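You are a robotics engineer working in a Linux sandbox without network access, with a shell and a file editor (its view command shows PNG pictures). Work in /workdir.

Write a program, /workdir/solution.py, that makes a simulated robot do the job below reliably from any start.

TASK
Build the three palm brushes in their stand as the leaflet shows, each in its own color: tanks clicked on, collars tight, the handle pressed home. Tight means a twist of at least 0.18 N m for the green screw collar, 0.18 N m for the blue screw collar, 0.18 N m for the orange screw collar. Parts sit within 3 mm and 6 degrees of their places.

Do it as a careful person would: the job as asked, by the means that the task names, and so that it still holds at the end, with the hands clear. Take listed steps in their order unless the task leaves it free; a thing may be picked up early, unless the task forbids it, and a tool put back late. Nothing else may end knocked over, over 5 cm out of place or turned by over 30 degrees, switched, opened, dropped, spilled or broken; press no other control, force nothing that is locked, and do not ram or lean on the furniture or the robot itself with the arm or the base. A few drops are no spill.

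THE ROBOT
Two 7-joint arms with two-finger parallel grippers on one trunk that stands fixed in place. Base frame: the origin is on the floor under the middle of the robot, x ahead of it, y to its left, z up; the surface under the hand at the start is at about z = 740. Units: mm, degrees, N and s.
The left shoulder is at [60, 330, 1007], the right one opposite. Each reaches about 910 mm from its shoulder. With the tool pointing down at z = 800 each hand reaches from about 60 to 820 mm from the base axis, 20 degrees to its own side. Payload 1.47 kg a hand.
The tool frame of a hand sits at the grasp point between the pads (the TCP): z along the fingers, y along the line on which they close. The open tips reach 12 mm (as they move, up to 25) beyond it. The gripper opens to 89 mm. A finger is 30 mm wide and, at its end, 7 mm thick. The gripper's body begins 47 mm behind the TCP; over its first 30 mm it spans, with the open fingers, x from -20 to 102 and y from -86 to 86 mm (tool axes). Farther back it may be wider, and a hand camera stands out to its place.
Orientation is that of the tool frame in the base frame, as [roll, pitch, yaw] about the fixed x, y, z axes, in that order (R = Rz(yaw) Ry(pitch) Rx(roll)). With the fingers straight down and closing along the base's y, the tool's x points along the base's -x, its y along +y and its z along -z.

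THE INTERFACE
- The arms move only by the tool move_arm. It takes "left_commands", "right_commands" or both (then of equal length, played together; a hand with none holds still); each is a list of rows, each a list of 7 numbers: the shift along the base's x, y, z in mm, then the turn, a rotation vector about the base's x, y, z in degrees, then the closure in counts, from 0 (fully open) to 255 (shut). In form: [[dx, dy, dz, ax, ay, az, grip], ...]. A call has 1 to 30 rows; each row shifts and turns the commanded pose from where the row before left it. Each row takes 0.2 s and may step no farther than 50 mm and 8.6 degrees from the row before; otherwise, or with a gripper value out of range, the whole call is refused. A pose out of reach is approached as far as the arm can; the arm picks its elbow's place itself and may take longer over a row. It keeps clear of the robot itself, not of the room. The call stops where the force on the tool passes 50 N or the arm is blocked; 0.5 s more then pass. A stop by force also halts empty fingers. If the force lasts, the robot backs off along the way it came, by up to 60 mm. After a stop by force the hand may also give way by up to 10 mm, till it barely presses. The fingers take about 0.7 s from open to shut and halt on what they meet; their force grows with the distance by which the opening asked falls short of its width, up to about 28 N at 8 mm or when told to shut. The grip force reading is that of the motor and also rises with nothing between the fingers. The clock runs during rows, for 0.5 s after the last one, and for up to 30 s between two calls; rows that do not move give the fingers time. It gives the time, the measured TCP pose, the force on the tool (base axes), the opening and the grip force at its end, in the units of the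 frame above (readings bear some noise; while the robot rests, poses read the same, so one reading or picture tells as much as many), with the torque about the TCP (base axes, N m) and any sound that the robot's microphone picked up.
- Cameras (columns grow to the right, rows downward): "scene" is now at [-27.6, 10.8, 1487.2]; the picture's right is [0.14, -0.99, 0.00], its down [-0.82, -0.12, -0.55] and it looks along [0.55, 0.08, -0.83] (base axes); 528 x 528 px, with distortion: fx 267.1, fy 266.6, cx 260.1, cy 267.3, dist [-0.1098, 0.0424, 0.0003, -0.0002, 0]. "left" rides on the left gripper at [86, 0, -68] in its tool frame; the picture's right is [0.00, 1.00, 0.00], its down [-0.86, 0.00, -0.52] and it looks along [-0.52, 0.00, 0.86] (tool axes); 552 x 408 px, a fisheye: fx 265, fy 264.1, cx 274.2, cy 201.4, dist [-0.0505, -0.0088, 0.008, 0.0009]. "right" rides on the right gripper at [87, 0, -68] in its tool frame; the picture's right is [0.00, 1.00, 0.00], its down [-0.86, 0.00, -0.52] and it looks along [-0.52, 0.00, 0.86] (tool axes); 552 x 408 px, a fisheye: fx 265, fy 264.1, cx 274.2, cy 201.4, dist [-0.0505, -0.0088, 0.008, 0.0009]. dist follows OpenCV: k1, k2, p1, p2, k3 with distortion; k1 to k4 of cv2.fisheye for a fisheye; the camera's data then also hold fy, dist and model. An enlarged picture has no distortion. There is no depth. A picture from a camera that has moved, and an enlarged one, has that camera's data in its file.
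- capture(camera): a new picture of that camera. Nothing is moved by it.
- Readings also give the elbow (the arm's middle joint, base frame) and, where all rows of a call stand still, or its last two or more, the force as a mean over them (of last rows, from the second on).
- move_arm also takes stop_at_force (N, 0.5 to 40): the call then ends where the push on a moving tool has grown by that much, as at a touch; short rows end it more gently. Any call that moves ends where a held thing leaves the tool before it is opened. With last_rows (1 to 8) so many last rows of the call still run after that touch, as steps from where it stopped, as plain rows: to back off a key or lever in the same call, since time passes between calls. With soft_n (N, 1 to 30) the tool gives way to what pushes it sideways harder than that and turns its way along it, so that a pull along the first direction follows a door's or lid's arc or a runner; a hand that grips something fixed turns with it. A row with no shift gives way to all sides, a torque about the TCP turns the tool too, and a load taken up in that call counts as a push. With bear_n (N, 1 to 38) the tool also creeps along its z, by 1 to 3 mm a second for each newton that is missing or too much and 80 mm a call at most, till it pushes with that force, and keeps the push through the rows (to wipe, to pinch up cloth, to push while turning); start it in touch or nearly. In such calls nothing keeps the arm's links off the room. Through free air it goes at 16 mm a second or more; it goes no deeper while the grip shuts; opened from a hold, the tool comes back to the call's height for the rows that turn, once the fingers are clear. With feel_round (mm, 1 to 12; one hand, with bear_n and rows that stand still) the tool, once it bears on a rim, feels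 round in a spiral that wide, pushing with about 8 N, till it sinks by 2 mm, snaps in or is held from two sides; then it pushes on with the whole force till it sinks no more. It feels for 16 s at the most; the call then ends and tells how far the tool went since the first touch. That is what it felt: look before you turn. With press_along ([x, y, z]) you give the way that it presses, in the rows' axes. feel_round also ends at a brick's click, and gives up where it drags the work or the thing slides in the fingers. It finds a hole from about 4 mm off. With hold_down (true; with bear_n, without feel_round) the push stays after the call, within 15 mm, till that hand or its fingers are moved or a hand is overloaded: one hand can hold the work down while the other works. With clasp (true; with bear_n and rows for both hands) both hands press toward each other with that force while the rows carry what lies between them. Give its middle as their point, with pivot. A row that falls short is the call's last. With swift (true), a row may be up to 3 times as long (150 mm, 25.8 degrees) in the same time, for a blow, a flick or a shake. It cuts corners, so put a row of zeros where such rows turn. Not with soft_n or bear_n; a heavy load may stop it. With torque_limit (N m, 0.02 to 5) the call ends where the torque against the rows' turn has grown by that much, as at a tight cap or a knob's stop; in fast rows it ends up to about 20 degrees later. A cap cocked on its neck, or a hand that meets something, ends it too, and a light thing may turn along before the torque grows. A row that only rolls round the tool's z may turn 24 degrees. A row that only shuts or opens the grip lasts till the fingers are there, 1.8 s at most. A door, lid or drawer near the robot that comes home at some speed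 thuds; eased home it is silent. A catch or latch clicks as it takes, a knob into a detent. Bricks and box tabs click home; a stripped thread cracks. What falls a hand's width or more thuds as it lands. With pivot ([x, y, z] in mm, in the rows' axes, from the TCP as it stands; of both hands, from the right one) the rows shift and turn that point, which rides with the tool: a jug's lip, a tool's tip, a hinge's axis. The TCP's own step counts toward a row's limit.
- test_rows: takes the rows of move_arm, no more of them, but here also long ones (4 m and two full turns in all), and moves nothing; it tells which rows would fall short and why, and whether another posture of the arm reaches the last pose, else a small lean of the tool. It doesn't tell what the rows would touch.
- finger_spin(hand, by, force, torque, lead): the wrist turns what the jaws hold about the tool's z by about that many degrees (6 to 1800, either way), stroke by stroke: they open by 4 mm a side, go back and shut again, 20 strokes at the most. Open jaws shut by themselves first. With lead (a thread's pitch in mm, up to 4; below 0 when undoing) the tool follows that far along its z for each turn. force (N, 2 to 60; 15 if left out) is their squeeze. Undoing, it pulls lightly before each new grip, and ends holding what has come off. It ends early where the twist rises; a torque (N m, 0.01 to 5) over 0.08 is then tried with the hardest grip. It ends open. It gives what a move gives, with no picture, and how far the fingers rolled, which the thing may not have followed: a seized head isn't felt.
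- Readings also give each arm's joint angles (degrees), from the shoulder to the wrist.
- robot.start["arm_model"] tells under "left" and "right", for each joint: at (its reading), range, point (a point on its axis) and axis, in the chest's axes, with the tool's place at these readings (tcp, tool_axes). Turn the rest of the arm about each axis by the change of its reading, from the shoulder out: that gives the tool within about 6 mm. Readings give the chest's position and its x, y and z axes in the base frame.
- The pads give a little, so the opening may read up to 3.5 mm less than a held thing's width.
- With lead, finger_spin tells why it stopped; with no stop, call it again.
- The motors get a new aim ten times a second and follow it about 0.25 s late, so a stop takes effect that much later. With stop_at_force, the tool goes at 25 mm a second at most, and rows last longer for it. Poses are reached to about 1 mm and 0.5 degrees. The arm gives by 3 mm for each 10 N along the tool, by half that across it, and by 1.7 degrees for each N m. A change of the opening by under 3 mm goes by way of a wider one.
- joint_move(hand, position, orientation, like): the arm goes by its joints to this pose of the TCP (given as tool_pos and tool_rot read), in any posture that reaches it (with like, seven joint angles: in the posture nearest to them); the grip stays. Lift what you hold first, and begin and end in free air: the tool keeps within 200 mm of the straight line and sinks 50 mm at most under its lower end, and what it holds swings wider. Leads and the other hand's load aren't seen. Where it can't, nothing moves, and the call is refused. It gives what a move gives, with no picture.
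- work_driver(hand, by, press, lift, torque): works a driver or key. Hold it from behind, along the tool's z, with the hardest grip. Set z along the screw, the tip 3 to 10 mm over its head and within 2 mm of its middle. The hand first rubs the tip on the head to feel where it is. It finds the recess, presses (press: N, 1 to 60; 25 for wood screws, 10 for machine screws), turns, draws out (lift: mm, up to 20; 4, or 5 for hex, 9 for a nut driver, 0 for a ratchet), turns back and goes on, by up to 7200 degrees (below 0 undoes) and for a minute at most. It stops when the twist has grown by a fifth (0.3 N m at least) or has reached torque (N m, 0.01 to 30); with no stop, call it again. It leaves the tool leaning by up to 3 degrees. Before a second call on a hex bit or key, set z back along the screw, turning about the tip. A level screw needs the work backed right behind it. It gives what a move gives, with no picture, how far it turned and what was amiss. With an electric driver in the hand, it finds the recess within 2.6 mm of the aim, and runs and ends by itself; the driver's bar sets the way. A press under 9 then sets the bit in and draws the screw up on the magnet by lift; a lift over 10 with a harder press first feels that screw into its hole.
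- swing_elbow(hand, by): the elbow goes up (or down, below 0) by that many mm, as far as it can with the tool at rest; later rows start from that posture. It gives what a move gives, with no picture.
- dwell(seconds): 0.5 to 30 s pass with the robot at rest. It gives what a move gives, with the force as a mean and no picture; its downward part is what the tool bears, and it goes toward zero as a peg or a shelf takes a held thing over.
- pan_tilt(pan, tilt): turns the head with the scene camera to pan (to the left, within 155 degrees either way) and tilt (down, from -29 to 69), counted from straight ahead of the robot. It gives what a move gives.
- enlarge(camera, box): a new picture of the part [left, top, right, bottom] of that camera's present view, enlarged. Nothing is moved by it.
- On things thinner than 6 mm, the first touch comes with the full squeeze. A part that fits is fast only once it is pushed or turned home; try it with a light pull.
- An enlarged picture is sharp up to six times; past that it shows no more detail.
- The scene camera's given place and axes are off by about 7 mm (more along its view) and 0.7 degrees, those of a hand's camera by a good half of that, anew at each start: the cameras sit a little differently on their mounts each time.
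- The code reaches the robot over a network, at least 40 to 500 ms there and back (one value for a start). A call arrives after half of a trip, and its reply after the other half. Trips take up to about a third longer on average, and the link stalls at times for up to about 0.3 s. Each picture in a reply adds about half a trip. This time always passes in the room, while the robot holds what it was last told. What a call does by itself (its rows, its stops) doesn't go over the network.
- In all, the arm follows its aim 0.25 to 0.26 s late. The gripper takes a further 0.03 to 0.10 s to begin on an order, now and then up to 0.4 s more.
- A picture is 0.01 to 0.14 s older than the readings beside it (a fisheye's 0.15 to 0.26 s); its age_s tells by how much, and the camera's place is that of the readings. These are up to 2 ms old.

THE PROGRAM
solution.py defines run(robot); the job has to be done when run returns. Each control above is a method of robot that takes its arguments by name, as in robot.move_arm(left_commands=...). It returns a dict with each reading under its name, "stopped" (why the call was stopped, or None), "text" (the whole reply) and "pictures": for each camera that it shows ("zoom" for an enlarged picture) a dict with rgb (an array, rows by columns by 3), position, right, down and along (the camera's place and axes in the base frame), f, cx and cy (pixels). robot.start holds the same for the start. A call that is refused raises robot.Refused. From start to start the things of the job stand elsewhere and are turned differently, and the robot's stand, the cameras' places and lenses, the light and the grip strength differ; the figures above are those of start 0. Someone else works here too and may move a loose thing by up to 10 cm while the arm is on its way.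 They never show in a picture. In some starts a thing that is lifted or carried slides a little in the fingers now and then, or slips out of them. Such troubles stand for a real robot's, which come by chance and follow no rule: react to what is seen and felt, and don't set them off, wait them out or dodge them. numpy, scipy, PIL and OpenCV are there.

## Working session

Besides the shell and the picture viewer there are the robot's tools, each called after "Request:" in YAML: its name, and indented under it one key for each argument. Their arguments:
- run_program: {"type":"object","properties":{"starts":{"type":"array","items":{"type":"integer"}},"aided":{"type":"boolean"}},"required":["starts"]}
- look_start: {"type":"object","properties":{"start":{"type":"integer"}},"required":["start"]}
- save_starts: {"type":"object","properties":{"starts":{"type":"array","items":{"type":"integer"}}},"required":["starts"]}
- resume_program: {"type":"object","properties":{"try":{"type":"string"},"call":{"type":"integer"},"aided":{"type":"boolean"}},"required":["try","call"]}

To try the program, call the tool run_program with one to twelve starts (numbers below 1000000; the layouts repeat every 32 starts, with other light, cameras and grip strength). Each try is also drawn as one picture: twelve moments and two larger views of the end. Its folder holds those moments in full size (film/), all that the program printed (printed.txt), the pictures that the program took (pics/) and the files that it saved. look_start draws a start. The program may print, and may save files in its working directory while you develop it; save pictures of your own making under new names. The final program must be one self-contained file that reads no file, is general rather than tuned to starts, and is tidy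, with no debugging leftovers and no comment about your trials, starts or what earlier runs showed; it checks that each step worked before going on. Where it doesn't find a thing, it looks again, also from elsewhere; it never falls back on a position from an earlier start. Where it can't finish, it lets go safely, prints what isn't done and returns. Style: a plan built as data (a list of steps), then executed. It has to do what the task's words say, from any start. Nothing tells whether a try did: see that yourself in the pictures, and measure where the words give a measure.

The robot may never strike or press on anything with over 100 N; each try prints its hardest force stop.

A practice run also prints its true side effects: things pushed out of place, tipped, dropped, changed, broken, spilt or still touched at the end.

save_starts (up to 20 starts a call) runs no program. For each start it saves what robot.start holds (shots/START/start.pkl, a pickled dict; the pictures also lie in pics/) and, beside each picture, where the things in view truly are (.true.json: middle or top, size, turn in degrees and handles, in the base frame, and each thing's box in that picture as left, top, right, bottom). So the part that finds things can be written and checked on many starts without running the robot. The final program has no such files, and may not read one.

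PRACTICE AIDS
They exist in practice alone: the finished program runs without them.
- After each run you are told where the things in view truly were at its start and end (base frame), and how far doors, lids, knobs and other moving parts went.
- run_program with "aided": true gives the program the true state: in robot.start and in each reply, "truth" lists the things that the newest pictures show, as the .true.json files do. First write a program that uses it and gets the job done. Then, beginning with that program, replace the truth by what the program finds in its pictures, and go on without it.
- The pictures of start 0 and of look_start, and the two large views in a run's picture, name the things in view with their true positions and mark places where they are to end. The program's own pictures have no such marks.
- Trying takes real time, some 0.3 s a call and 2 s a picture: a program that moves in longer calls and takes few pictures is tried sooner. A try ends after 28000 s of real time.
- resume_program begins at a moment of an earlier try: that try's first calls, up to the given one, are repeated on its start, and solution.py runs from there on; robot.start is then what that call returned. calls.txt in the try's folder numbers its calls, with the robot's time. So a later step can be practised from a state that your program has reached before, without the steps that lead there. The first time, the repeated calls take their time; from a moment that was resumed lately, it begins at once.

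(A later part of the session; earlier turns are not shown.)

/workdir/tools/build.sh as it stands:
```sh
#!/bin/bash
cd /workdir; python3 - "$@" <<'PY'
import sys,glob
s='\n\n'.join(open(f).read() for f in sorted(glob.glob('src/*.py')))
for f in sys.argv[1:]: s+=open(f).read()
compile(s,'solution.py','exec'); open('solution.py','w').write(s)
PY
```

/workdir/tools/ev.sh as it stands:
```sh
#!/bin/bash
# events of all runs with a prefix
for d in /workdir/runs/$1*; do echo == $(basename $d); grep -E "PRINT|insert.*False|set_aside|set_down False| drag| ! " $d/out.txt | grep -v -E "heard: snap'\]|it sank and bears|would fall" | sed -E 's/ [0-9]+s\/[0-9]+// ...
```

```bash
cd /workdir && tools/ev.sh 031 14 170; sort -k2 -n tmp/mem.txt | tail -2
```

```text
== 031_start102
#196    ! ['stopped in row 7 (left hand): the held thing left the tool; the commanded pose is now the measured one']
#196  insert  False [-0.2  0.7 11.1] F [-0.6 -0.2 -0.3] lean 1
#197 PRINT put in the valve of the orange brush: the red valve slipped out
#319  insert  False [ 0.8 -0.8 15.7] F [0.7 0.8 0. ] lean 0
#698 PRINT All three brushes are built and the handle is home.
== 031_start104
#398 PRINT put in the button of the green brush: the green button does not sit right
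#696    ! ['heard: thud, thud', 'stopped in row 11 (right hand): the held thing left the tool; the commanded pose is now the measured one']
#696 PRINT carry the wood handle: the right hand did not arrive: stopped in row 11 (right hand): the held thing left the tool; the commanded pose is now the measured one
#696 PRINT put in the handle: the wood handle slipped out
#792 PRINT All three brushes are built and the handle is home.
== 031_start106
#352    ! ['heard: thud', 'stopped in row 12 (left hand): the held thing left the tool; the commanded pose is now the measured one']
#352 PRINT carry the white plunger: the left hand did not arrive: stopped in row 12 (left hand): the held thing left the tool; the commanded pose is now the measured one
#352 PRINT put in the plunger of the orange brush: the white plunger slipped out
#508  set_aside [366.8 195.  850.3]
#554  insert  False [ 0.6 -0.5  5.3] F [-0.9 -0.1  0.5] lean 16
#622  insert  False [0.8 1.1 4.3] F [ 0.5 -0.6  1.2] lean 0
#842 PRINT All three brushes are built and the handle is home.
== 031_start107
#166 PRINT put in the valve of the green brush: the fingers missed the red valve
#246  insert  False [ 1.  -0.6  4.4] F [-0.3 -0.8  0.4] lean 15
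#408 PRINT put in the tank of the orange brush: the left hand met something
#570  set_aside [ 294.6 -225.   847.7]
#925 PRINT All three brushes are built and the handle is home.
== 031_start109
#191  insert  False [0.1 0.3 4. ] F [-0.5 -0.6 -0.2] lean 1
#221  insert  False [ 0.7 -1.7  4.7] F [0.6 0.7 0.6] lean 0
#381  insert  False [ 1.1 -0.2 16.4] F [ 0.3 -0.1  0.6] lean 0
#494 PRINT put in the button of the green brush: the fingers missed the green button
#626  insert  False [1.  0.6 4.9] F [ 0.2 -0.3  0.9] lean 1
#892 PRINT All three brushes are built and the handle is home.
== 031_start111
#179  insert  False [ 1.7 -0.7  3.7] F [0.5 0.1 0.5] lean 1
#683 PRINT All three brushes are built and the handle is home.
== 031_start97
#271  insert  False [ 0.5 -0.1 16.4] F [ 0.6 -1.1 -0.2] lean 0
#643 PRINT All three brushes are built and the handle is home.
== 031_start98
#648 PRINT All three brushes are built and the handle is home.
03:39:57 3122 497 418 399
03:39:27 3227 472 426 416
```

```bash
cd /workdir && tools/build.sh && awk 'length>120' solution.py | head; wc -l solution.py; ls runs | tail -20; free -m
```

```text
2571 solution.py
026_start71
026_start73
027_start34
027_start47
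028_start100
028_start101
028_start103
028_start105
028_start96
028_start99
029_start100
030_start100
031_start102
031_start104
031_start106
031_start107
031_start109
031_start111
031_start97
031_start98
               total        used        free      shared  buff/cache   available
Mem:            3984         396        3461          13         370        3588
Swap:              0           0           0
```

```bash
cd /workdir && for r in runs/031*; do echo == $r; cat $r/printed.txt | head -20; done; cat tools/build.sh; cat tools/ev.sh
```

```text
== runs/031_start102
All three brushes are built and the handle is home.
== runs/031_start104
All three brushes are built and the handle is home.
== runs/031_start106
All three brushes are built and the handle is home.
== runs/031_start107
All three brushes are built and the handle is home.
== runs/031_start109
All three brushes are built and the handle is home.
== runs/031_start111
All three brushes are built and the handle is home.
== runs/031_start97
All three brushes are built and the handle is home.
== runs/031_start98
All three brushes are built and the handle is home.
#!/bin/bash
cd /workdir; python3 - "$@" <<'PY'
import sys,glob
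s='\n\n'.join(open(f).read() for f in sorted(glob.glob('src/*.py')))
for f in sys.argv[1:]: s+=open(f).read()
compile(s,'solution.py','exec'); open('solution.py','w').write(s)
PY
#!/bin/bash
# events of all runs with a prefix
for d in /workdir/runs/$1*; do echo == $(basename $d); grep -E "PRINT|insert.*False|set_aside|set_down False| drag| ! " $d/out.txt | grep -v -E "heard: snap'\]|it sank and bears|would fall" | sed -E 's/ [0-9]+s\/[0-9]+//' | cut -c1-${3:-150} | head -${2:-12}; done
```

```bash
cd /workdir && sed -n 1,520p solution.py
```

```text
"""Build three palm brushes in their stand and press the carrying handle home.

The head camera surveys the table. Each hand calibrates its own camera on the stand's
color dots and then measures every part, on the table, in its fingers and in its place,
by fitting the part's outline to the picture. Parts that lean, lie or stand on their
head are first set upright. Units: mm, degrees, N, N m.
"""
import itertools
import re
from collections import Counter, namedtuple
from functools import cached_property, lru_cache

import cv2
import numpy as np
from numpy.linalg import norm
from scipy.optimize import least_squares
from scipy.spatial.distance import cdist
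from scipy.spatial.transform import Rotation

COLORS = ("green", "blue", "orange")

# Heights in the base frame.
TABLE_Z = 740.0
BOARD_Z = TABLE_Z + 12
PLATE_Z = BOARD_Z + 10

# The kit, in the stand's frame: origin under the middle seat, x away from the robot.
SEAT_PITCH = 86.0
DOT_AREA = 630.0
Surface = namedtuple("Surface", "centre half top")
PLATE = Surface((12, 0), (54, 130), PLATE_Z)
BOARD = Surface((-38, 0), (155, 385), BOARD_Z)
TABLE = Surface((160, 300), (400, 715), TABLE_Z)
LEAFLET_SIZE, LEAFLET_LEAN = (420.0, 297.0), 27.0
SOCKET_X, SOCKET_TOP = 53.0, PLATE_Z + 14
HANDLE_HOME, HOLDER_TOP = (-38.0, -350.0, BOARD_Z), BOARD_Z + 16
HANDLE_LEGS, BAR_HEIGHT = (-42.0, 42.0), 18.0
# The stand's rings and sockets, and the board's holders: x, y, radius and top.
RINGS = ([(0, y * SEAT_PITCH, 31, PLATE_Z + 10) for y in (-1, 0, 1)]
         + [(SOCKET_X, y, 9, SOCKET_TOP) for y in HANDLE_LEGS])
HOLDERS = ([(-138, y, 10, BOARD_Z + (13 if y > 0 else 24)) for y in range(-120, 121, 48)]
           + [(HANDLE_HOME[0] + x, HANDLE_HOME[1], 8, HOLDER_TOP) for x in HANDLE_LEGS])


class Trouble(Exception):
    """Something did not work out; the step may be tried again."""


def attempt(words, action, *arguments):
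    """Do something; if there is trouble, say so and give False."""
    try:
        action(*arguments)
    except Trouble as trouble:
        print(f"{words}: {trouble}")
        return False
    return True


# ------------------------------------------------------------------ geometry

UP = np.array([0.0, 0.0, 1.0])


def vec(*values):
    return np.array(values, float)


def unit(v):
    return v / np.maximum(norm(v, axis=-1, keepdims=True), 1e-9)


def spin(rotvec):
    """Rotation matrix of a rotation vector in degrees."""
    return cv2.Rodrigues(np.radians(np.asarray(rotvec, float)))[0]


def rotvec(matrix):
    return Rotation.from_matrix(matrix).as_rotvec(degrees=True)


def angle(a, b):
    return float(np.degrees(np.arccos(np.clip(unit(a) @ unit(b), -1, 1))))


def swing(a, b):
    """The shortest rotation vector that takes direction a to direction b."""
    axis = np.cross(a, b)
    if norm(axis) < 1e-6:
        axis = np.cross(a, vec(0.6, 0.8, 0))
    return unit(axis) * angle(a, b)


def heading(v):
    return float(np.degrees(np.arctan2(v[1], v[0])))


def level(degrees):
    """The level unit vector with this heading."""
    return vec(np.cos(np.radians(degrees)), np.sin(np.radians(degrees)), 0)


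def wrap(degrees):
    return (degrees + 180) % 360 - 180


def downward(yaw, lean=0.0, toward=0.0):
    """Tool axes: fingers down, camera at heading yaw, then the fingers leaned toward a heading."""
    return spin(level(toward - 90) * lean) @ spin(UP * yaw) @ np.diag([1.0, -1.0, -1.0])


def lean_and_yaw(axes):
    """Split tool axes into a level rotation vector and the yaw that precedes it."""
    lean = swing(-UP, axes[:, 2])
    return lean, heading(spin(-lean) @ axes[:, 0])


class Frame:
    """An origin p and axes R (as columns)."""

    def __init__(self, p, R=None):
        self.p = np.array(p, float)
        self.R = np.eye(3) if R is None else np.array(R, float)

    @classmethod
    def along(cls, p, axis):
        return cls(p, spin(swing(UP, axis)))

    @property
    def axis(self):
        return self.R[:, 2]

    @property
    def yaw(self):
        return heading(self.R[:, 0])

    def out(self, points):
        return np.asarray(points, float) @ self.R.T + self.p

    def into(self, points):
        return (np.asarray(points, float) - self.p) @ self.R

    def shifted(self, by):
        return Frame(self.p + by, self.R)

    def turned(self, by, about):
        turn = spin(by)
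        return Frame(about + turn @ (self.p - about), turn @ self.R)

    def inverse(self):
        return Frame(-self.p @ self.R, self.R.T)

    def __matmul__(self, other):
        return Frame(self.out(other.p), self.R @ other.R)


BASE = Frame(np.zeros(3))


# ------------------------------------------------------------------ shapes

Sight = namedtuple("Sight", "points tangents outward weights outer rimmed body bare")


class Lathe:
    """A closed profile of (radius, height), swept round the z axis or round a rectangle."""

    SIDES, GRID = 48, 5

    def __init__(self, profile, at=(0.0, 0.0), stretch=(0.0, 0.0), drawn=True, painted=True):
        self.profile, self.at, self.stretch = vec(*profile), vec(*at, 0), vec(*stretch)
        self.drawn, self.painted = drawn, painted and drawn
        turns = (np.arange(self.SIDES) + 0.5) * 2 * np.pi / self.SIDES
        around = np.c_[np.cos(turns), np.sin(turns)]
        self.rings = self.at + [np.c_[r * around + (r > 0) * np.sign(around) * stretch, np.full(self.SIDES, h)]
                                for r, h in profile]
        fine = np.zeros((self.profile.max(axis=0)[::-1] * self.GRID + 4).astype(int), np.uint8)
        corners = np.round((self.profile * self.GRID + [0, 1]) * 16).astype(np.int32)
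        self.section = cv2.fillPoly(fine, [corners], 1, shift=4) > 0
        self.filled = np.maximum.accumulate(self.section[:, ::-1], axis=1)[:, ::-1]

    def contains(self, points, filled=False):
        flat = np.maximum(np.abs(points[..., :2] - self.at[:2]) - self.stretch, 0)
        rows, columns = self.section.shape
        r = np.minimum(np.hypot(flat[..., 0], flat[..., 1]) * self.GRID + 0.5, columns - 1)
        h = np.clip(points[..., 2] * self.GRID + 1.5, 0, rows - 1)
        return (self.filled if filled else self.section)[h.astype(int), r.astype(int)]

    def blocks(self, frame, margin):
        """Obstacles that enclose the piece: one for its widest stretch and one for the rest."""
        r, h = self.profile.T
        wide = r > r.max() - 2.8
        for radius, heights in ((r.max(), h[wide]), (r[~wide].max(), h)):
            half = [*self.stretch + radius] if self.stretch.any() else [radius]
            middle = self.at + UP * (heights.min() + heights.max()) / 2
            yield Block(frame @ Frame(middle), vec(*half, np.ptp(heights) / 2) + margin)

    @cached_property
    def faces(self):
        """The four corners and the normal of each face."""
        a, d = self.rings, np.roll(self.rings, -1, axis=0)
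        b, c = np.roll(a, -1, axis=1), np.roll(d, -1, axis=1)
        return a, b, c, d, unit(np.cross(c - a, d - b))

    def edges(self, spacing):
        """Points along the edges, each with the edge's direction and both faces' normals."""
        a, b, _, d, normals = self.faces
        found = []
        for start, end, other in ((a, b, np.roll(normals, 1, axis=0)), (d, a, np.roll(normals, 1, axis=1))):
            for p, q, m, n in zip(*(v.reshape(-1, 3) for v in (start, end, other, normals))):
                length = norm(q - p)
                if length > 0.1 and m.any() and n.any() and m @ n < 0.9999:
                    count = int(np.ceil(length / spacing))
                    found += [[*(p + (q - p) * (i + 0.5) / count), *(q - p) / length, *m, *n,
                               length / count, self.painted] for i in range(count)]
        return np.array(found)

    def surface(self, spacing):
        """Points spread evenly over the faces, each with its normal."""
        a, b, c, d, normals = (v.reshape(-1, 3) for v in self.faces)
        areas = np.cumsum(norm(np.cross(c - a, d - b), axis=1) / 2)
        face = np.searchsorted(areas, np.arange(0.5, areas[-1], spacing ** 2))
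        share = 0.15 + 0.7 * (np.arange(len(face))[:, None] * 0.618 % 1)
        points = ((a + b)[face] * share + (c + d)[face] * (1 - share)) / 2
        return np.c_[points, normals[face], np.full(len(face), self.painted)]


class Shape:
    """A rigid body made of lathes, and the edges that a camera sees of it."""

    def __init__(self, *pieces):
        self.pieces = pieces
        self.corners = np.vstack([piece.rings[:, ::2].reshape(-1, 3) for piece in pieces])
        self.height = self.corners[:, 2].max()
        self.radius = norm(self.corners[:, :2], axis=1).max()
        self.middle = UP * self.height / 2
        self.bound = norm(self.corners - self.middle, axis=1).max()
        self.round = not any(piece.at.any() or piece.stretch.any() for piece in pieces)
        self.spacing = min(3.0, self.bound / 10)
        self.sights = {}

    @cached_property
    def edges(self):
        return np.vstack([piece.edges(self.spacing) for piece in self.pieces if piece.drawn])

    @cached_property
    def surface(self):
        return np.vstack([piece.surface(2.5 * self.spacing) for piece in self.pieces])

    def blocked(self, points, eye, through=False):
        """Whether the shape lies between each point and the eye, or anywhere on that line."""
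        steps = np.arange(-2 * self.bound * through, 2 * self.bound, self.spacing / 3)
        probes = points[:, None] + unit(eye - points)[:, None] * steps[:, None]
        return np.any([piece.contains(probes, through).any(axis=1) for piece in self.pieces
                       if piece.drawn or not through], axis=0)

    def sight(self, eye):
        """The edges and the surface that show from a point in the shape's frame."""
        key = (*np.round(unit(eye - self.middle) * 30), round(25 * self.bound / norm(eye - self.middle)))
        if key not in self.sights:
            self.sights[key] = self.trace(eye)
        return self.sights[key]

    def trace(self, eye):
        points, tangents, m, n, lengths, painted = np.split(self.edges, [3, 6, 9, 12, 13], axis=1)
        facing = np.sum([np.sum((eye - points) * normal, axis=1) > 0 for normal in (m, n)], axis=0)
        contour = (facing == 1) & (np.sum(np.cross(n, m) * tangents, axis=1) > 0)
        bend = 1 - np.sum(m * n, axis=1)
        seen = np.flatnonzero(contour | (facing == 2) & (bend > 0.1))
        seen = seen[~self.blocked(points[seen] + 0.35 * unit(m + n)[seen], eye)]
        points, tangents = points[seen], tangents[seen]
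        outward = unit(np.cross(tangents, eye - points))
        outward *= np.where(np.sum(outward * (m + n)[seen], axis=1, keepdims=True) < 0, -1, 1)
        outer = contour[seen]
        outer[contour[seen]] = ~self.blocked((points + 0.6 * outward)[outer], eye, through=True)
        weights = lengths[seen, 0] * np.select([outer, contour[seen]], [1, 0.6], 0.3 * np.minimum(bend[seen], 1))
        skin = self.surface[np.sum(unit(eye - self.surface[:, :3]) * self.surface[:, 3:6], axis=1) > 0.15]
        skin = skin[~self.blocked(skin[:, :3] + 0.4 * skin[:, 3:6], eye)]
        return Sight(points, tangents, outward, weights / weights.sum(), outer, outer & (painted[seen, 0] > 0),
                     skin[skin[:, 6] > 0, :3], skin[skin[:, 6] == 0, :3])


# ------------------------------------------------------------------ the kit

SHAPES = {
    "head": Shape(
        Lathe([(0, 0), (24, 0), (24, 16), (0, 16)], drawn=False),
        Lathe([(4.6, 16), (26, 16), (27, 17), (27, 29), (26, 30), (19.5, 30), (19.5, 35), (18.5, 36),
               (14, 36), (14, 30), (5.6, 30), (4.6, 29)])),
    "valve": Shape(Lathe([(0, 0), (3, 0), (4, 1), (4, 10), (7, 10), (7, 20.5), (5.5, 22), (0, 22)])),
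    "tank": Shape(Lathe([(21, 0), (22.5, 0), (23.5, 1), (23.5, 37), (22.5, 38), (18.6, 38), (18.6, 47), (17.5, 48),
                         (13, 48), (13, 38), (5.4, 38), (4.6, 37.2), (4.6, 30), (20, 30), (20, 1)])),
    "plunger": Shape(Lathe([(0, 0), (3, 0), (4, 1), (4, 24), (9, 24), (9, 38.5), (7.5, 40), (0, 40)])),
    "button": Shape(Lathe([(10.5, 0), (17.9, 0), (17.9, 3), (12.9, 3), (12.9, 13), (10.9, 16), (3, 18), (0, 18),
                           (0, 12), (10.5, 12)])),
    "collar": Shape(Lathe([(20, 0), (25.3, 0), (25.3, 13.5), (23, 16), (13.8, 16), (13.8, 13), (20, 13)])),
    "handle": Shape(
        Lathe([(0, 112), (0.3, 112), (2.8, 113.2), (4, 116), (4, 126), (2.8, 128.8), (0.3, 130), (0, 130)],
              stretch=(50, 4)),
        *(Lathe([(0, 0), (3, 0), (4, 1), (4, 113), (0, 113)], (x, 0), painted=False) for x in HANDLE_LEGS)),
    "stand": Shape(
        Lathe([(0, 0), (0.8, 0), (3, 2.2), (3, 7.8), (0.8, 10), (0, 10)], PLATE.centre, np.subtract(PLATE.half, 3)),
        *(Lathe([(4.4, 10), (8.5, 10), (8.5, 24), (5.6, 24), (4.4, 22.8)], (SOCKET_X, y)) for y in HANDLE_LEGS)),
}

Band = namedtuple("Band", "low high width")
Fitting = namedtuple("Fitting", [
    "bands",    # where the pads may grip it
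    "seat",     # the height of its bottom when it is in
    "mouth",    # that height when it is about to enter
    "free",     # from how far up the fingers can reach it when it is in
    "shows",    # from how far up it can be seen then
    "drop",     # how far it may slide in by itself
    "push",     # how far past its seat the hand aims, to press it there
    "force",    # the push at which the hand stops
    "snaps",    # whether it is heard to snap home
], defaults=[False])
FITTINGS = {
    "head": Fitting([Band(17, 29, 54)], PLATE_Z, PLATE_Z + 10, 12, 0, 0, 1.2, 8),
    "valve": Fitting([Band(10, 20.5, 14)], PLATE_Z + 20, PLATE_Z + 30, 16, 10, 3.5, 0, 8),
    "tank": Fitting([Band(1, 37, 47)], PLATE_Z + 30, PLATE_Z + 36, 4, 0, 0, 4, 15, True),
    "plunger": Fitting([Band(24, 38.5, 18)], PLATE_Z + 44, PLATE_Z + 68, 34, 29, 6, 0, 8),
    "button": Fitting([Band(3, 13, 26), Band(0, 3, 36)], PLATE_Z + 78, PLATE_Z + 84, 0, 0, 0, 0.8, 7),
    "collar": Fitting([Band(0, 13.5, 50.6)], PLATE_Z + 73, PLATE_Z + 83, 1, 0, 0, 1.2, 7),
    "handle": Fitting([Band(115, 127, 16)], PLATE_Z, SOCKET_TOP, 100, 14, 0, 5, 18, True),
}
IN_HOLDERS = FITTINGS["handle"]._replace(seat=BOARD_Z, mouth=HOLDER_TOP, push=0, force=8, snaps=False)


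class Part:
    """A part of the kit. Its frame stands under its middle, z pointing up as it is built in."""

    def __init__(self, kind, color, frame, score=0.0, shows_from=None):
        self.kind, self.color, self.frame, self.score = kind, color, frame, score
        self.shows_from = shows_from    # set where it is among other parts: the height from which it shows
        self.shape, self.fitting = SHAPES[kind], FITTINGS.get(kind)
        self.paint = f"pale {color}" if kind == "tank" else color

    def __str__(self):
        return f"{self.color} {self.kind}"

    def at(self, frame):
        return Part(self.kind, self.color, frame, self.score, self.shows_from)

    def shifted(self, by):
        return self.at(self.frame.shifted(by))

    def showing_from(self, height):
        return Part(self.kind, self.color, self.frame, self.score, height)

    def facing(self, y):
        """The same part, its frame turned about its axis so that y points about this way."""
        if not self.shape.round:
            y = self.frame.R[:, 1] * np.copysign(1, self.frame.R[:, 1] @ y)
        if abs(y @ self.frame.axis) > 0.9:
            return self
        x = unit(np.cross(y, self.frame.axis))
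        return self.at(Frame(self.frame.p, np.array([x, np.cross(self.frame.axis, x), self.frame.axis]).T))

    @cached_property
    def centre(self):
        return self.frame.out(self.shape.middle)

    @property
    def waist(self):
        """The middle of where it is gripped."""
        band = self.fitting.bands[0]
        return self.frame.out(UP * (band.low + band.high) / 2)

    @cached_property
    def corners(self):
        return self.frame.out(self.shape.corners)

    @property
    def bottom(self):
        return self.corners[:, 2].min()

    @property
    def tilt(self):
        return angle(self.frame.axis, UP)

    @property
    def lies_flat(self):
        """Whether it would stay like this on level ground."""
        slender = self.shape.height > 2 * self.shape.radius
        return abs(self.tilt - 90) > 86 or slender and abs(self.tilt - 90) < 15

    def matches(self, other):
        return norm(self.centre - other.centre) < 3 and angle(self.frame.axis, other.frame.axis) < 8

    def overlaps(self, other):
        if not (self.shape.round and other.shape.round):
            return False
        return norm(self.centre - other.centre) < 0.65 * (self.shape.radius + other.shape.radius) + 4

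    def pieces(self):
        """The corners and the obstacles of each piece."""
        return [(self.frame.out(piece.rings.reshape(-1, 3)), list(piece.blocks(self.frame, 0)))
                for piece in self.shape.pieces]

    def blocks(self, margin=0.0):
        return [block for piece in self.shape.pieces for block in piece.blocks(self.frame, margin)]

    def balls(self):
        points = np.vstack([self.corners[::5], self.frame.out(self.shape.surface[::5, :3])])
        return np.c_[points, np.ones(len(points))]

    def sight(self, eye):
        """What a camera at this point sees of the part, in the base frame."""
        frame = self.frame
        if self.shape.round:
            frame = Frame(frame.p, frame.R @ spin(UP * heading(frame.into(eye))))
        sight = self.shape.sight(frame.into(eye))
        if self.shows_from is not None:
            sight = sight._replace(weights=sight.weights * (sight.points[:, 2] >= self.shows_from),
                                   body=sight.body[sight.body[:, 2] >= self.shows_from])
        return sight._replace(points=frame.out(sight.points), tangents=sight.tangents @ frame.R.T,
                              outward=sight.outward @ frame.R.T, body=frame.out(sight.body),
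                              bare=frame.out(sight.bare))


# ------------------------------------------------------------------ cameras

# Hue, its tolerance, and the least and the greatest saturation. Tanks are pale.
PAINTS = {
    "red": (357, 12, 0.4, 1.1), "white": (0, 200, -0.1, 0.2), "wood": (35, 9, 0.3, 0.8),
    "green": (100, 25, 0.45, 1.1), "pale green": (92, 25, 0.15, 0.75),
    "blue": (217, 18, 0.45, 1.1), "pale blue": (213, 22, 0.14, 0.65),
    "orange": (22, 11, 0.6, 1.1), "pale orange": (27, 11, 0.25, 0.8),
}
TABLE_PAINTS = ("pale orange", "wood")
DIRECTIONS, MARGIN = 12, 65
CROSS = cv2.getStructuringElement(cv2.MORPH_CROSS, (3, 3))


class View:
    """An enlarged picture with the true frame of its camera."""

    def __init__(self, picture, camera, gains):
        self.camera = camera
        self.f, self.centre = picture["f"], vec(picture["cx"], picture["cy"])
        self.raw = np.asarray(picture["rgb"])
        self.gains = gains
        self.hidden = np.zeros(self.raw.shape[:2], np.uint8)
        self.paints = {}

    @cached_property
    def rgb(self):
        balanced = self.raw.astype(np.float32) * (self.gains / self.gains.min()).astype(np.float32)
        return cv2.GaussianBlur(np.minimum(balanced / 255, 1), (0, 0), 0.8)

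    @cached_property
    def hsv(self):
        return cv2.split(cv2.cvtColor(self.rgb, cv2.COLOR_RGB2HSV))

    def reduced(self, factor):
        """The same view with fewer pixels."""
        if factor > 0.8:
            return self
        size = round(len(self.raw) * factor)
        factor = size / len(self.raw)
        cx, cy = (self.centre + 0.5) * factor - 0.5
        rgb, hidden = (cv2.resize(image, None, fx=factor, fy=factor, interpolation=cv2.INTER_AREA)
                       for image in (self.raw, self.hidden))
        view = View(dict(rgb=rgb, f=self.f * factor, cx=cx, cy=cy), self.camera, self.gains)
        view.hidden = hidden
        return view

    def project(self, points):
        local = self.camera.into(points)
        return local[..., :2] / np.maximum(local[..., 2:], 1) * self.f + self.centre

    def rays(self, pixels):
        flat = (np.asarray(pixels, float) - self.centre) / self.f
        return unit(np.concatenate([flat, np.ones_like(flat[..., :1])], axis=-1)) @ self.camera.R.T

    def hit(self, pixels, z):
        """Where the rays of these pixels meet the level z."""
        rays = self.rays(pixels)
        return self.camera.p + rays * (z - self.camera.p[2]) / np.minimum(rays[..., 2:], -1e-3)

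    def scale(self, point):
        """Pixels per mm at a point."""
        return self.f / max(self.camera.into(point)[2], 20)

    def shows(self, pixels, border=3):
        rows, columns = self.hidden.shape
        inside = np.all((pixels >= border) & (pixels <= vec(columns, rows) - 1 - border), axis=-1)
        return inside & (sample(self.hidden, pixels) == 0)

    def hide(self, points, margin=3):
        """Leave out the part of the picture that the hull of these points covers."""
        cover(self.hidden, self.project(points), 255, margin)

    def hue_near(self, color, within):
        return np.abs(wrap(self.hsv[0] - PAINTS[color][0])) < within

    def paint(self, name):
        """From 0 to 1, how much each pixel looks like this paint."""
        if name not in self.paints:
            (hue, saturation, value), (middle, tolerance, low, high) = self.hsv, PAINTS[name]
            darkest = min(1.15 * np.quantile(value, 0.3), 0.8) if name == "white" else 0.08
            self.paints[name] = (ramp(tolerance - np.abs(wrap(hue - middle)), 4) * ramp(value - darkest, 0.1)
                                 * ramp(saturation - low, 0.1) * ramp(high - saturation, 0.1))
        return self.paints[name]

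    @cached_property
    def tone(self):
        """The picture on a scale where steps count alike in light and in shade."""
        return np.log(self.rgb + 0.15)

    @cached_property
    def gradient(self):
        """Strength and direction of the edge at each pixel."""
        dx, dy = (cv2.Sobel(self.tone, cv2.CV_32F, *order, scale=1 / 8) for order in ((1, 0), (0, 1)))
        xx, yy, xy = (np.sum(product, axis=2) for product in (dx * dx, dy * dy, dx * dy))
        return np.sqrt(np.hypot(xx - yy, 2 * xy)), np.arctan2(2 * xy, xx - yy) / 2

    @cached_property
    def grain(self):
        return max(0.012, 2.5 * float(np.median(self.gradient[0])))
```

```bash
cd /workdir && wc -l src/*.py; cat src/j_job.py | sed -n 1,420p
```

```text
    56 src/a_head.py
    98 src/b_geometry.py
   121 src/c1_shapes.py
   137 src/c2_kit.py
   191 src/d1_camera.py
   132 src/d2_stand.py
   210 src/d3_fit.py
    97 src/d4_survey.py
    86 src/e_room.py
   440 src/f_arm.py
    97 src/g_bench.py
   238 src/h_plan.py
   229 src/i_scout.py
   413 src/j_job.py
  2545 total
# ------------------------------------------------------------------ the work

PITCH = 3.0
COLLAR_TRAVEL = 5.0
PRESS_FORCE = 18.0
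TWIST_AIM = 0.45            # well above the 0.18 N m asked for
HOLD_Z, HOLD_LEAN, HOLD_DEPTH = PLATE_Z + 49, 78.0, 14.0
TURN_LEAN, TURN_SWING = 8.0, 16.0


class Job:
    """The steps of the plan."""

    def __init__(self, robot):
        self.link = Link(robot)
        self.arms = [Arm(self.link, side) for side in ("left", "right")]
        self.scout = Scout(self.link, self.arms)
        self.done = set()
        self.taken_at = None    # the tool's frame where the last part was picked up

    @property
    def bench(self):
        return self.scout.bench

    def bring(self, arm, tool, opening, *then):
        """Take an empty hand to the standoff of a tool frame, if there is a way."""
        route = arm.route(standoff(tool), self.scout.obstacles(arm), opening, (tool, *then))
        if route:
            arm.set_opening(opening)
            arm.travel(route)
        return bool(route)

    def approach(self, part, grasps):
        """Go to the first grasp of a loose part that can be reached. Gives the part as seen there and the grasp."""
        for looks in itertools.count():
            options, nearest = itertools.tee(itertools.islice(grasps(part), 12))
            for grasp in nearest if looks else ():
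                there, here = standoff(grasp.tool), grasp.arm.aim
                if norm(there.p - here.p) < 15 and norm(rotvec(there.R @ here.R.T)) < 20:
                    return part, grasp
            for grasp in options:
                arm = grasp.arm
                if grasp.blind and not looks:
                    arm = next(self.scout.hovering(part.centre, 200), arm)
                    break
                self.scout.make_way(arm)
                if self.bring(arm, grasp.tool, grasp.opening, grasp.tool.shifted(grasp.way)):
                    if grasp.blind or looks > 2:
                        return part, grasp
                    break
            else:
                return part, None
            part = self.scout.examine(arm, part)

    def set_aside(self, arm):
        """Put the held part on a free spot, turned as it is, or else back where it came from."""
        load = arm.load.at(arm.aim @ arm.load.frame)
        tools = [arm.aim.shifted(spot - [*load.centre[:2], load.bottom]) for spot in self.bench.free_spots(load.centre)]
        for tool in tools * load.shape.round + [self.taken_at]:
            route = arm.route(tool.shifted(UP * LIFT), self.scout.obstacles(arm), then=(tool, standoff(tool)))
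            if route:
                arm.travel(route)
                break
        else:
            arm.feel_way(tool.shifted(UP * LIFT))
        arm.trim(tool.shifted(UP * LIFT))
        arm.shift(-UP * (LIFT + 3), step=3, stop_at_force=4)
        self.bench.loose.append(arm.load.at(arm.tool @ arm.load.frame))
        arm.back_off()

    def drag(self, part, grasp):
        """Press lightly on a part and pull it along."""
        arm = grasp.arm
        arm.close_in(grasp.tool.shifted(UP * 3))
        unloaded = arm.force[2]
        for _ in range(10):
            if arm.force[2] < unloaded + 2:
                arm.shift(-UP * 0.7, still=3)
        arm.shift(grasp.way, step=4, stop_at_force=7)
        arm.shift(UP * 5, still=3)
        arm.back_off()
        self.bench.loose.remove(part)
        self.scout.search_round(part.centre + grasp.way, 90, 220, sides=2)
        if any(map(part.matches, self.bench.loose)):
            arm.barred.append(standoff(grasp.tool))
            raise Trouble(f"the {part} did not follow the fingers")

    def free_up(self, part):
        """Move a part that cannot be grasped properly, or else one of its neighbours."""
        bench = self.bench
        near = [other for other in bench.loose
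                if (other.shape.round or other.tilt > 80) and norm(other.centre - part.centre) < 110]
        for other in sorted(near, key=lambda other: norm(other.centre - part.centre)):
            planner = Planner(bench, self.arms, other)
            other, grasp = self.approach(other, planner.any_grasps)
            if grasp:
                self.grip(other, grasp)
                return self.set_aside(grasp.arm)
            other, grasp = self.approach(other, planner.drags)
            if grasp:
                return self.drag(other, grasp)
        bench.loose = [other for other in bench.loose if not other.overlaps(part)]
        self.scout.mirages.append(part)
        raise Trouble(f"there is no way to grasp the {part}")

    def grip(self, part, grasp):
        arm = grasp.arm
        arm.set_opening(grasp.opening)
        arm.move(standoff(grasp.tool))
        arm.close_in(grasp.tool)
        self.taken_at = arm.tool
        arm.shut()
        self.bench.loose.remove(part)
        if not -3.5 < arm.opening - grasp.width < 2.5:
            arm.open(grasp.opening)
            arm.barred.append(standoff(grasp.tool))
            raise Trouble(f"the fingers missed the {part}")
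        held = part.at(self.taken_at.inverse() @ part.frame)
        arm.load = held.shifted(-held.waist * [0, 1, 0]).facing(vec(0, -1, 0))
        if arm.shift(UP * LIFT, step=10):
            raise Trouble(f"the {part} did not come along")
        arm.engaged = False

    def measure_load(self, arm):
        tool = arm.tool
        part = arm.load.at(tool @ arm.load.frame)
        if arm.opening < 6:
            raise Trouble(f"the {part} slipped out")
        found = in_fingers(arm.look(part.centre, part.shape.bound + 18), tool, part)
        if found.score < 0.25:
            raise Trouble(f"the {part} is not seen in the fingers")
        arm.load = found.at(tool.inverse() @ found.frame).facing(vec(0, -1, 0))

    def put(self, planner, arm):
        """Put the held part in its seat or, failing that, down in a better way. Gives how it was put."""
        held_up = 0
        for carried in range(8):
            placing = next(planner.placings(arm), None)
            if placing is None or placing.purpose != "seat" and not carried:
                arm.in_vain.append((arm.load.kind, arm.load.frame.axis))
            if placing is None:
                raise Trouble(f"there is no place for the {arm.load}")
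            if not attempt(f"carry the {arm.load}", arm.travel, placing.route):
                self.measure_load(arm)
                continue
            self.measure_load(arm)
            tool = placing.goal.frame @ arm.load.frame.inverse()
            if norm(tool.p - placing.tool.p) > 3 or norm(rotvec(tool.R @ placing.tool.R.T)) > 4:
                continue
            arm.move(Frame([*tool.p[:2], arm.aim.p[2]], tool.R))
            hover = arm.aim
            if self.insert(arm, tool, placing.fitting, held_up > 0) if placing.fitting else self.set_down(arm, tool):
                arm.back_off(still=3)
                return placing
            arm.move(hover, step=10, still=3)
            self.measure_load(arm)
            held_up += 1
            if held_up > (2 if placing.fitting else 0):
                break
        raise Trouble(f"the {arm.load} does not go down")

    def set_down(self, arm, tool):
        """Lower the load till it stands on the ground. Gives whether it got that far."""
        if not arm.move(tool.shifted(UP * 6), step=5, stop_at_force=4, still=1):
            arm.trim(tool.shifted(UP * 6), within=0.8)
            arm.shift(-UP * 7.5, step=2.5, stop_at_force=4, still=1)
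        return arm.tool.p[2] - tool.p[2] < 5

    def insert(self, arm, tool, fitting, by_feel):
        """Lower the load into its place, the hand going to this tool frame. Gives whether it went in."""

        def is_in():
            return self.link.snapped if fitting.snaps else arm.tool.p[2] - tool.p[2] < 2.2

        entry = fitting.mouth - fitting.seat - fitting.drop + 4
        self.link.snapped = None if fitting.snaps else self.link.snapped
        if arm.move(tool.shifted(UP * entry), step=5, stop_at_force=4, still=1):
            return is_in()
        arm.trim(tool.shifted(UP * entry))
        stopped = arm.shift(-UP * (entry + fitting.push), step=2.5, stop_at_force=fitting.force, still=1)
        if not stopped and not is_in():
            onward = vec(*np.clip(0.25 * arm.force[:2], -1, 1), -5 if fitting.snaps else -2.5)
            arm.shift(onward, step=2.5, stop_at_force=fitting.force / 2, still=1)
        if by_feel and not is_in() and arm.opening > 6:
            arm.play([], still=3, bear_n=fitting.force, feel_round=3, press_along=[0, 0, -1])
        return is_in()

    def install(self, kind, brush):
        bench = self.bench
        for _ in range(7):
            seat = bench.seat(kind, brush)
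            if not any(str(part) == str(seat) for part in bench.loose):
                self.scout.survey()
            alike = [part for part in bench.loose if str(part) == str(seat)]
            if not alike:
                self.check(*COLORS)
                raise Trouble(f"the {seat} was not found")
            planner = Planner(bench, self.arms, seat)
            part = min(alike, key=lambda part: norm(part.centre - seat.centre) + 5 * part.tilt)
            part, grasp = self.approach(part, planner.grasps)
            if grasp is None:
                self.free_up(part)
                continue
            self.grip(part, grasp)
            placing = self.put(planner, grasp.arm)
            if placing.purpose != "seat":
                bench.loose.append(placing.goal)
                bench.stops.append(placing.goal.centre)
                continue
            part = self.scout.seated(grasp.arm, seat)
            if part is None:
                raise Trouble(f"the {seat} does not sit right")
            bench.built[kind, brush] = part
            for arm in self.arms:
                arm.in_vain, arm.barred = [], []
            return
        raise Trouble(f"the {seat} could not be set upright")

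    def reach_over(self, part):
        """Bring the open fingers of the nearer hand down on both sides of a part in the stand."""
        band = part.fitting.bands[0]
        place = part.frame.p + UP * (max(band.low + 3, band.high - 18) + tip_reach(band.width))
        for arm in sorted(self.arms, key=lambda arm: norm(part.centre - arm.shoulder)):
            self.scout.make_way(arm)
            tools = [Frame(place, axes @ skewed(0)) for axes in end_frames("seat", part)]
            for tool in sorted(tools, key=arm.effort):
                if (room_for(self.bench.blocks(), tool, band.width + 4, band.width + 10) > 0
                        and self.bring(arm, tool, band.width + 10)):
                    arm.close_in(tool)
                    return arm, tool
        raise Trouble(f"the {part} is out of reach")

    def press(self, part):
        """Grip a part in the stand and push it down."""
        arm, _ = self.reach_over(part)
        arm.shut()
        arm.shift(-UP * 14, step=2, stop_at_force=PRESS_FORCE, still=1)
        arm.back_off(still=3)
        return arm

    def click(self, brush):
        """Press a tank or the handle home again that has not been heard to snap, or has popped off since."""
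        top = [part for part in self.bench.stack(brush) if part.shape.radius > 20][-1]
        if not self.scout.seated(self.press(top), top):
            raise Trouble(f"the {top} does not go down")
        self.bench.clicked[brush] = True

    def screw(self, brush):
        """Run a collar down its thread, pressing it so that the brush stays still."""
        collar = self.bench.built["collar", brush]
        down = collar.shifted(UP * (collar.fitting.seat - COLLAR_TRAVEL - collar.bottom))
        width, travel = collar.fitting.bands[0].width, collar.bottom - down.bottom
        arm, grip = self.reach_over(collar)
        turned = 0
        while turned < travel / PITCH * 360 - 30:
            arm.roll(arm.roll_room(1))
            arm.trim(Frame(grip.p - UP * min(turned / 360 * PITCH, travel), arm.aim.R), within=0.6)
            arm.shut()
            if abs(arm.opening - width) > 2.5:
                raise Trouble(f"the fingers missed the {collar}")
            stroke = arm.roll_room(-1)
            if arm.roll(-stroke, wait=3, bear_n=5):
                raise Trouble(f"the {collar} does not turn")
            turned += stroke
            arm.open(width + 10)
        arm.roll(arm.roll_room(1) / 2)
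        arm.back_off(still=3)
        self.bench.built["collar", brush] = down
        if not self.scout.seated(arm, down):
            self.bench.built["collar", brush] = collar
            raise Trouble(f"the {collar} did not go down")

    def hold_tank(self, arm, tool):
        """Close on a tank, in the gap between the brush head and the collar."""
        width = FITTINGS["tank"].bands[0].width
        arm.close_in(tool)
        for _ in range(4):
            arm.trim(tool)
            arm.open(width + 9)
            arm.set_opening(width - 2)
            arm.play([], still=3)
            excess = arm.opening - width
            if excess < 0.8:
                arm.shut()
                return
            arm.open(width + 15)
            tool = tool.shifted(UP * (1.5 if excess > 4.5 else -1.5))
        raise Trouble("the tank cannot be held")

    def tighten(self, brush):
        """One hand holds the tank from the side while the other one turns the collar tight."""
        bench, collar = self.bench, self.bench.built["collar", brush]
        turner, holder = sorted(self.arms, key=lambda arm: norm(collar.centre - arm.shoulder))
        width, ahead = collar.fitting.bands[0].width, bench.stand.yaw
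        axis = (collar.centre + bench.built["head", brush].centre) / 2
        hold = Frame([*axis[:2], HOLD_Z], downward(ahead, HOLD_LEAN, ahead)) @ Frame([0, 0, -HOLD_DEPTH])
        grip = Frame([*axis[:2], collar.bottom + 3.5], downward(ahead, TURN_LEAN, ahead + 180))
        grip = grip @ Frame([0, 0, -tip_reach(width)])
        first, last = (grip.turned(UP * way * TURN_SWING, axis) for way in (1, -1))
        self.scout.park(turner)
        if not self.bring(holder, hold, 62):
            raise Trouble(f"the {brush} tank is out of reach")
        self.hold_tank(holder, hold)
        if not self.bring(turner, first, width + 11, last):
            raise Trouble(f"the {collar} is out of reach")
        twist = 0
        for _ in range(25):
            turner.close_in(first)
            turner.shut()
            turned = 0
            while twist < TWIST_AIM and turned < 2 * TURN_SWING:
                step = 2 if twist > 0.1 else 4
                turner.play([turner.aim.turned(-UP * step, axis)], still=1)
                twist, turned = turner.twist, turned + step
            if twist >= TWIST_AIM:
                break
            turner.open(width + 11)
        turner.back_off()
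        holder.back_off(still=2)
        seated = self.scout.seated(turner, collar)
        self.scout.park(turner, holder)
        if twist < TWIST_AIM or not seated:
            raise Trouble(f"the {collar} did not get tight")

    def clear_hands(self):
        """Put down what the hands hold and take them out of the way."""
        arms = sorted(self.arms, key=lambda arm: -arm.aim.p[2])
        for arm in arms:
            if arm.load and arm.play([], still=3) is None and arm.opening < 6:
                arm.open(20)
            if arm.load:
                self.set_aside(arm)
            elif arm.engaged:
                arm.back_off()
        self.scout.park(*arms)

    def check(self, *brushes):
        """Look at the stand and at what is built in it."""
        self.scout.follow_stand()
        for brush in brushes:
            self.scout.inspect(brush)

    def recover(self, step):
        """After trouble, clear the hands and look at what may have changed."""
        self.clear_hands()
        if step.arguments:
            self.check(*[step.brush] * (step.action is not Job.install or bool(self.bench.missing())))

    def is_done(self, step):
        if step.action is Job.install:
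            return bool(self.bench) and step.arguments in self.bench.built
        if step.action is Job.click:
            return bool(self.bench) and self.bench.clicked.get(step.brush)
        return step in self.done

    def do(self, step):
        self.link.snapped = None
        try:
            step.action(self, *step.arguments)
            self.done.add(step)
        finally:
            if self.link.snapped is not None:
                self.bench.clicked[step.brush] = self.link.snapped


# ------------------------------------------------------------------ the plan

ATTEMPTS = 8


class Step(namedtuple("Step", "words action arguments", defaults=[()])):
    def __str__(self):
        return self.words.format(*self.arguments)

    @property
    def brush(self):
        return next((argument for argument in self.arguments if argument in COLORS), None)

    def needs(self, earlier):
        return None in (self.brush, earlier.brush) or self.brush == earlier.brush


PLAN = [
    Step("find the stand", lambda job: job.scout.find_stand()),
    Step("calibrate the left camera", lambda job: job.scout.calibrate("left")),
    Step("calibrate the right camera", lambda job: job.scout.calibrate("right")),
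    Step("calibrate the head camera", lambda job: job.scout.calibrate_head()),
    Step("survey the parts", lambda job: job.scout.survey()),
    *(Step("put in the {} of the {} brush", Job.install, (kind, brush)) for kind in STACK[:3] for brush in COLORS),
    *(Step("click on the {} tank", Job.click, (brush,)) for brush in COLORS),
    *(Step("put in the {} of the {} brush", Job.install, (kind, brush)) for kind in STACK[3:] for brush in COLORS),
    *(Step("screw down the {} collar", Job.screw, (brush,)) for brush in COLORS),
    *(Step("tighten the {} collar", Job.tighten, (brush,)) for brush in COLORS),
    Step("check the brushes", lambda job: job.check(*COLORS)),
    Step("put in the {}", Job.install, ("handle", None)),
    Step("press the handle home", Job.click, (None,)),
    Step("check the handle", lambda job: job.check(None)),
]


def run(robot):
    job, attempts = Job(robot), Counter()
    while True:
        left = [step for step in PLAN if not job.is_done(step)]
        step = next((step for i, step in enumerate(left)
                     if attempts[step] < ATTEMPTS and not any(map(step.needs, left[:i]))), None)
        if step is None:
            break
        attempts[step] += 1
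        if not attempt(step, job.do, step) and not any(attempt("recover", job.recover, step) for _ in range(3)):
            break
    attempt("clear the hands", job.clear_hands)
    print("Not done: " + "; ".join(map(str, left)) if left else "All three brushes are built and the handle is home.")
```

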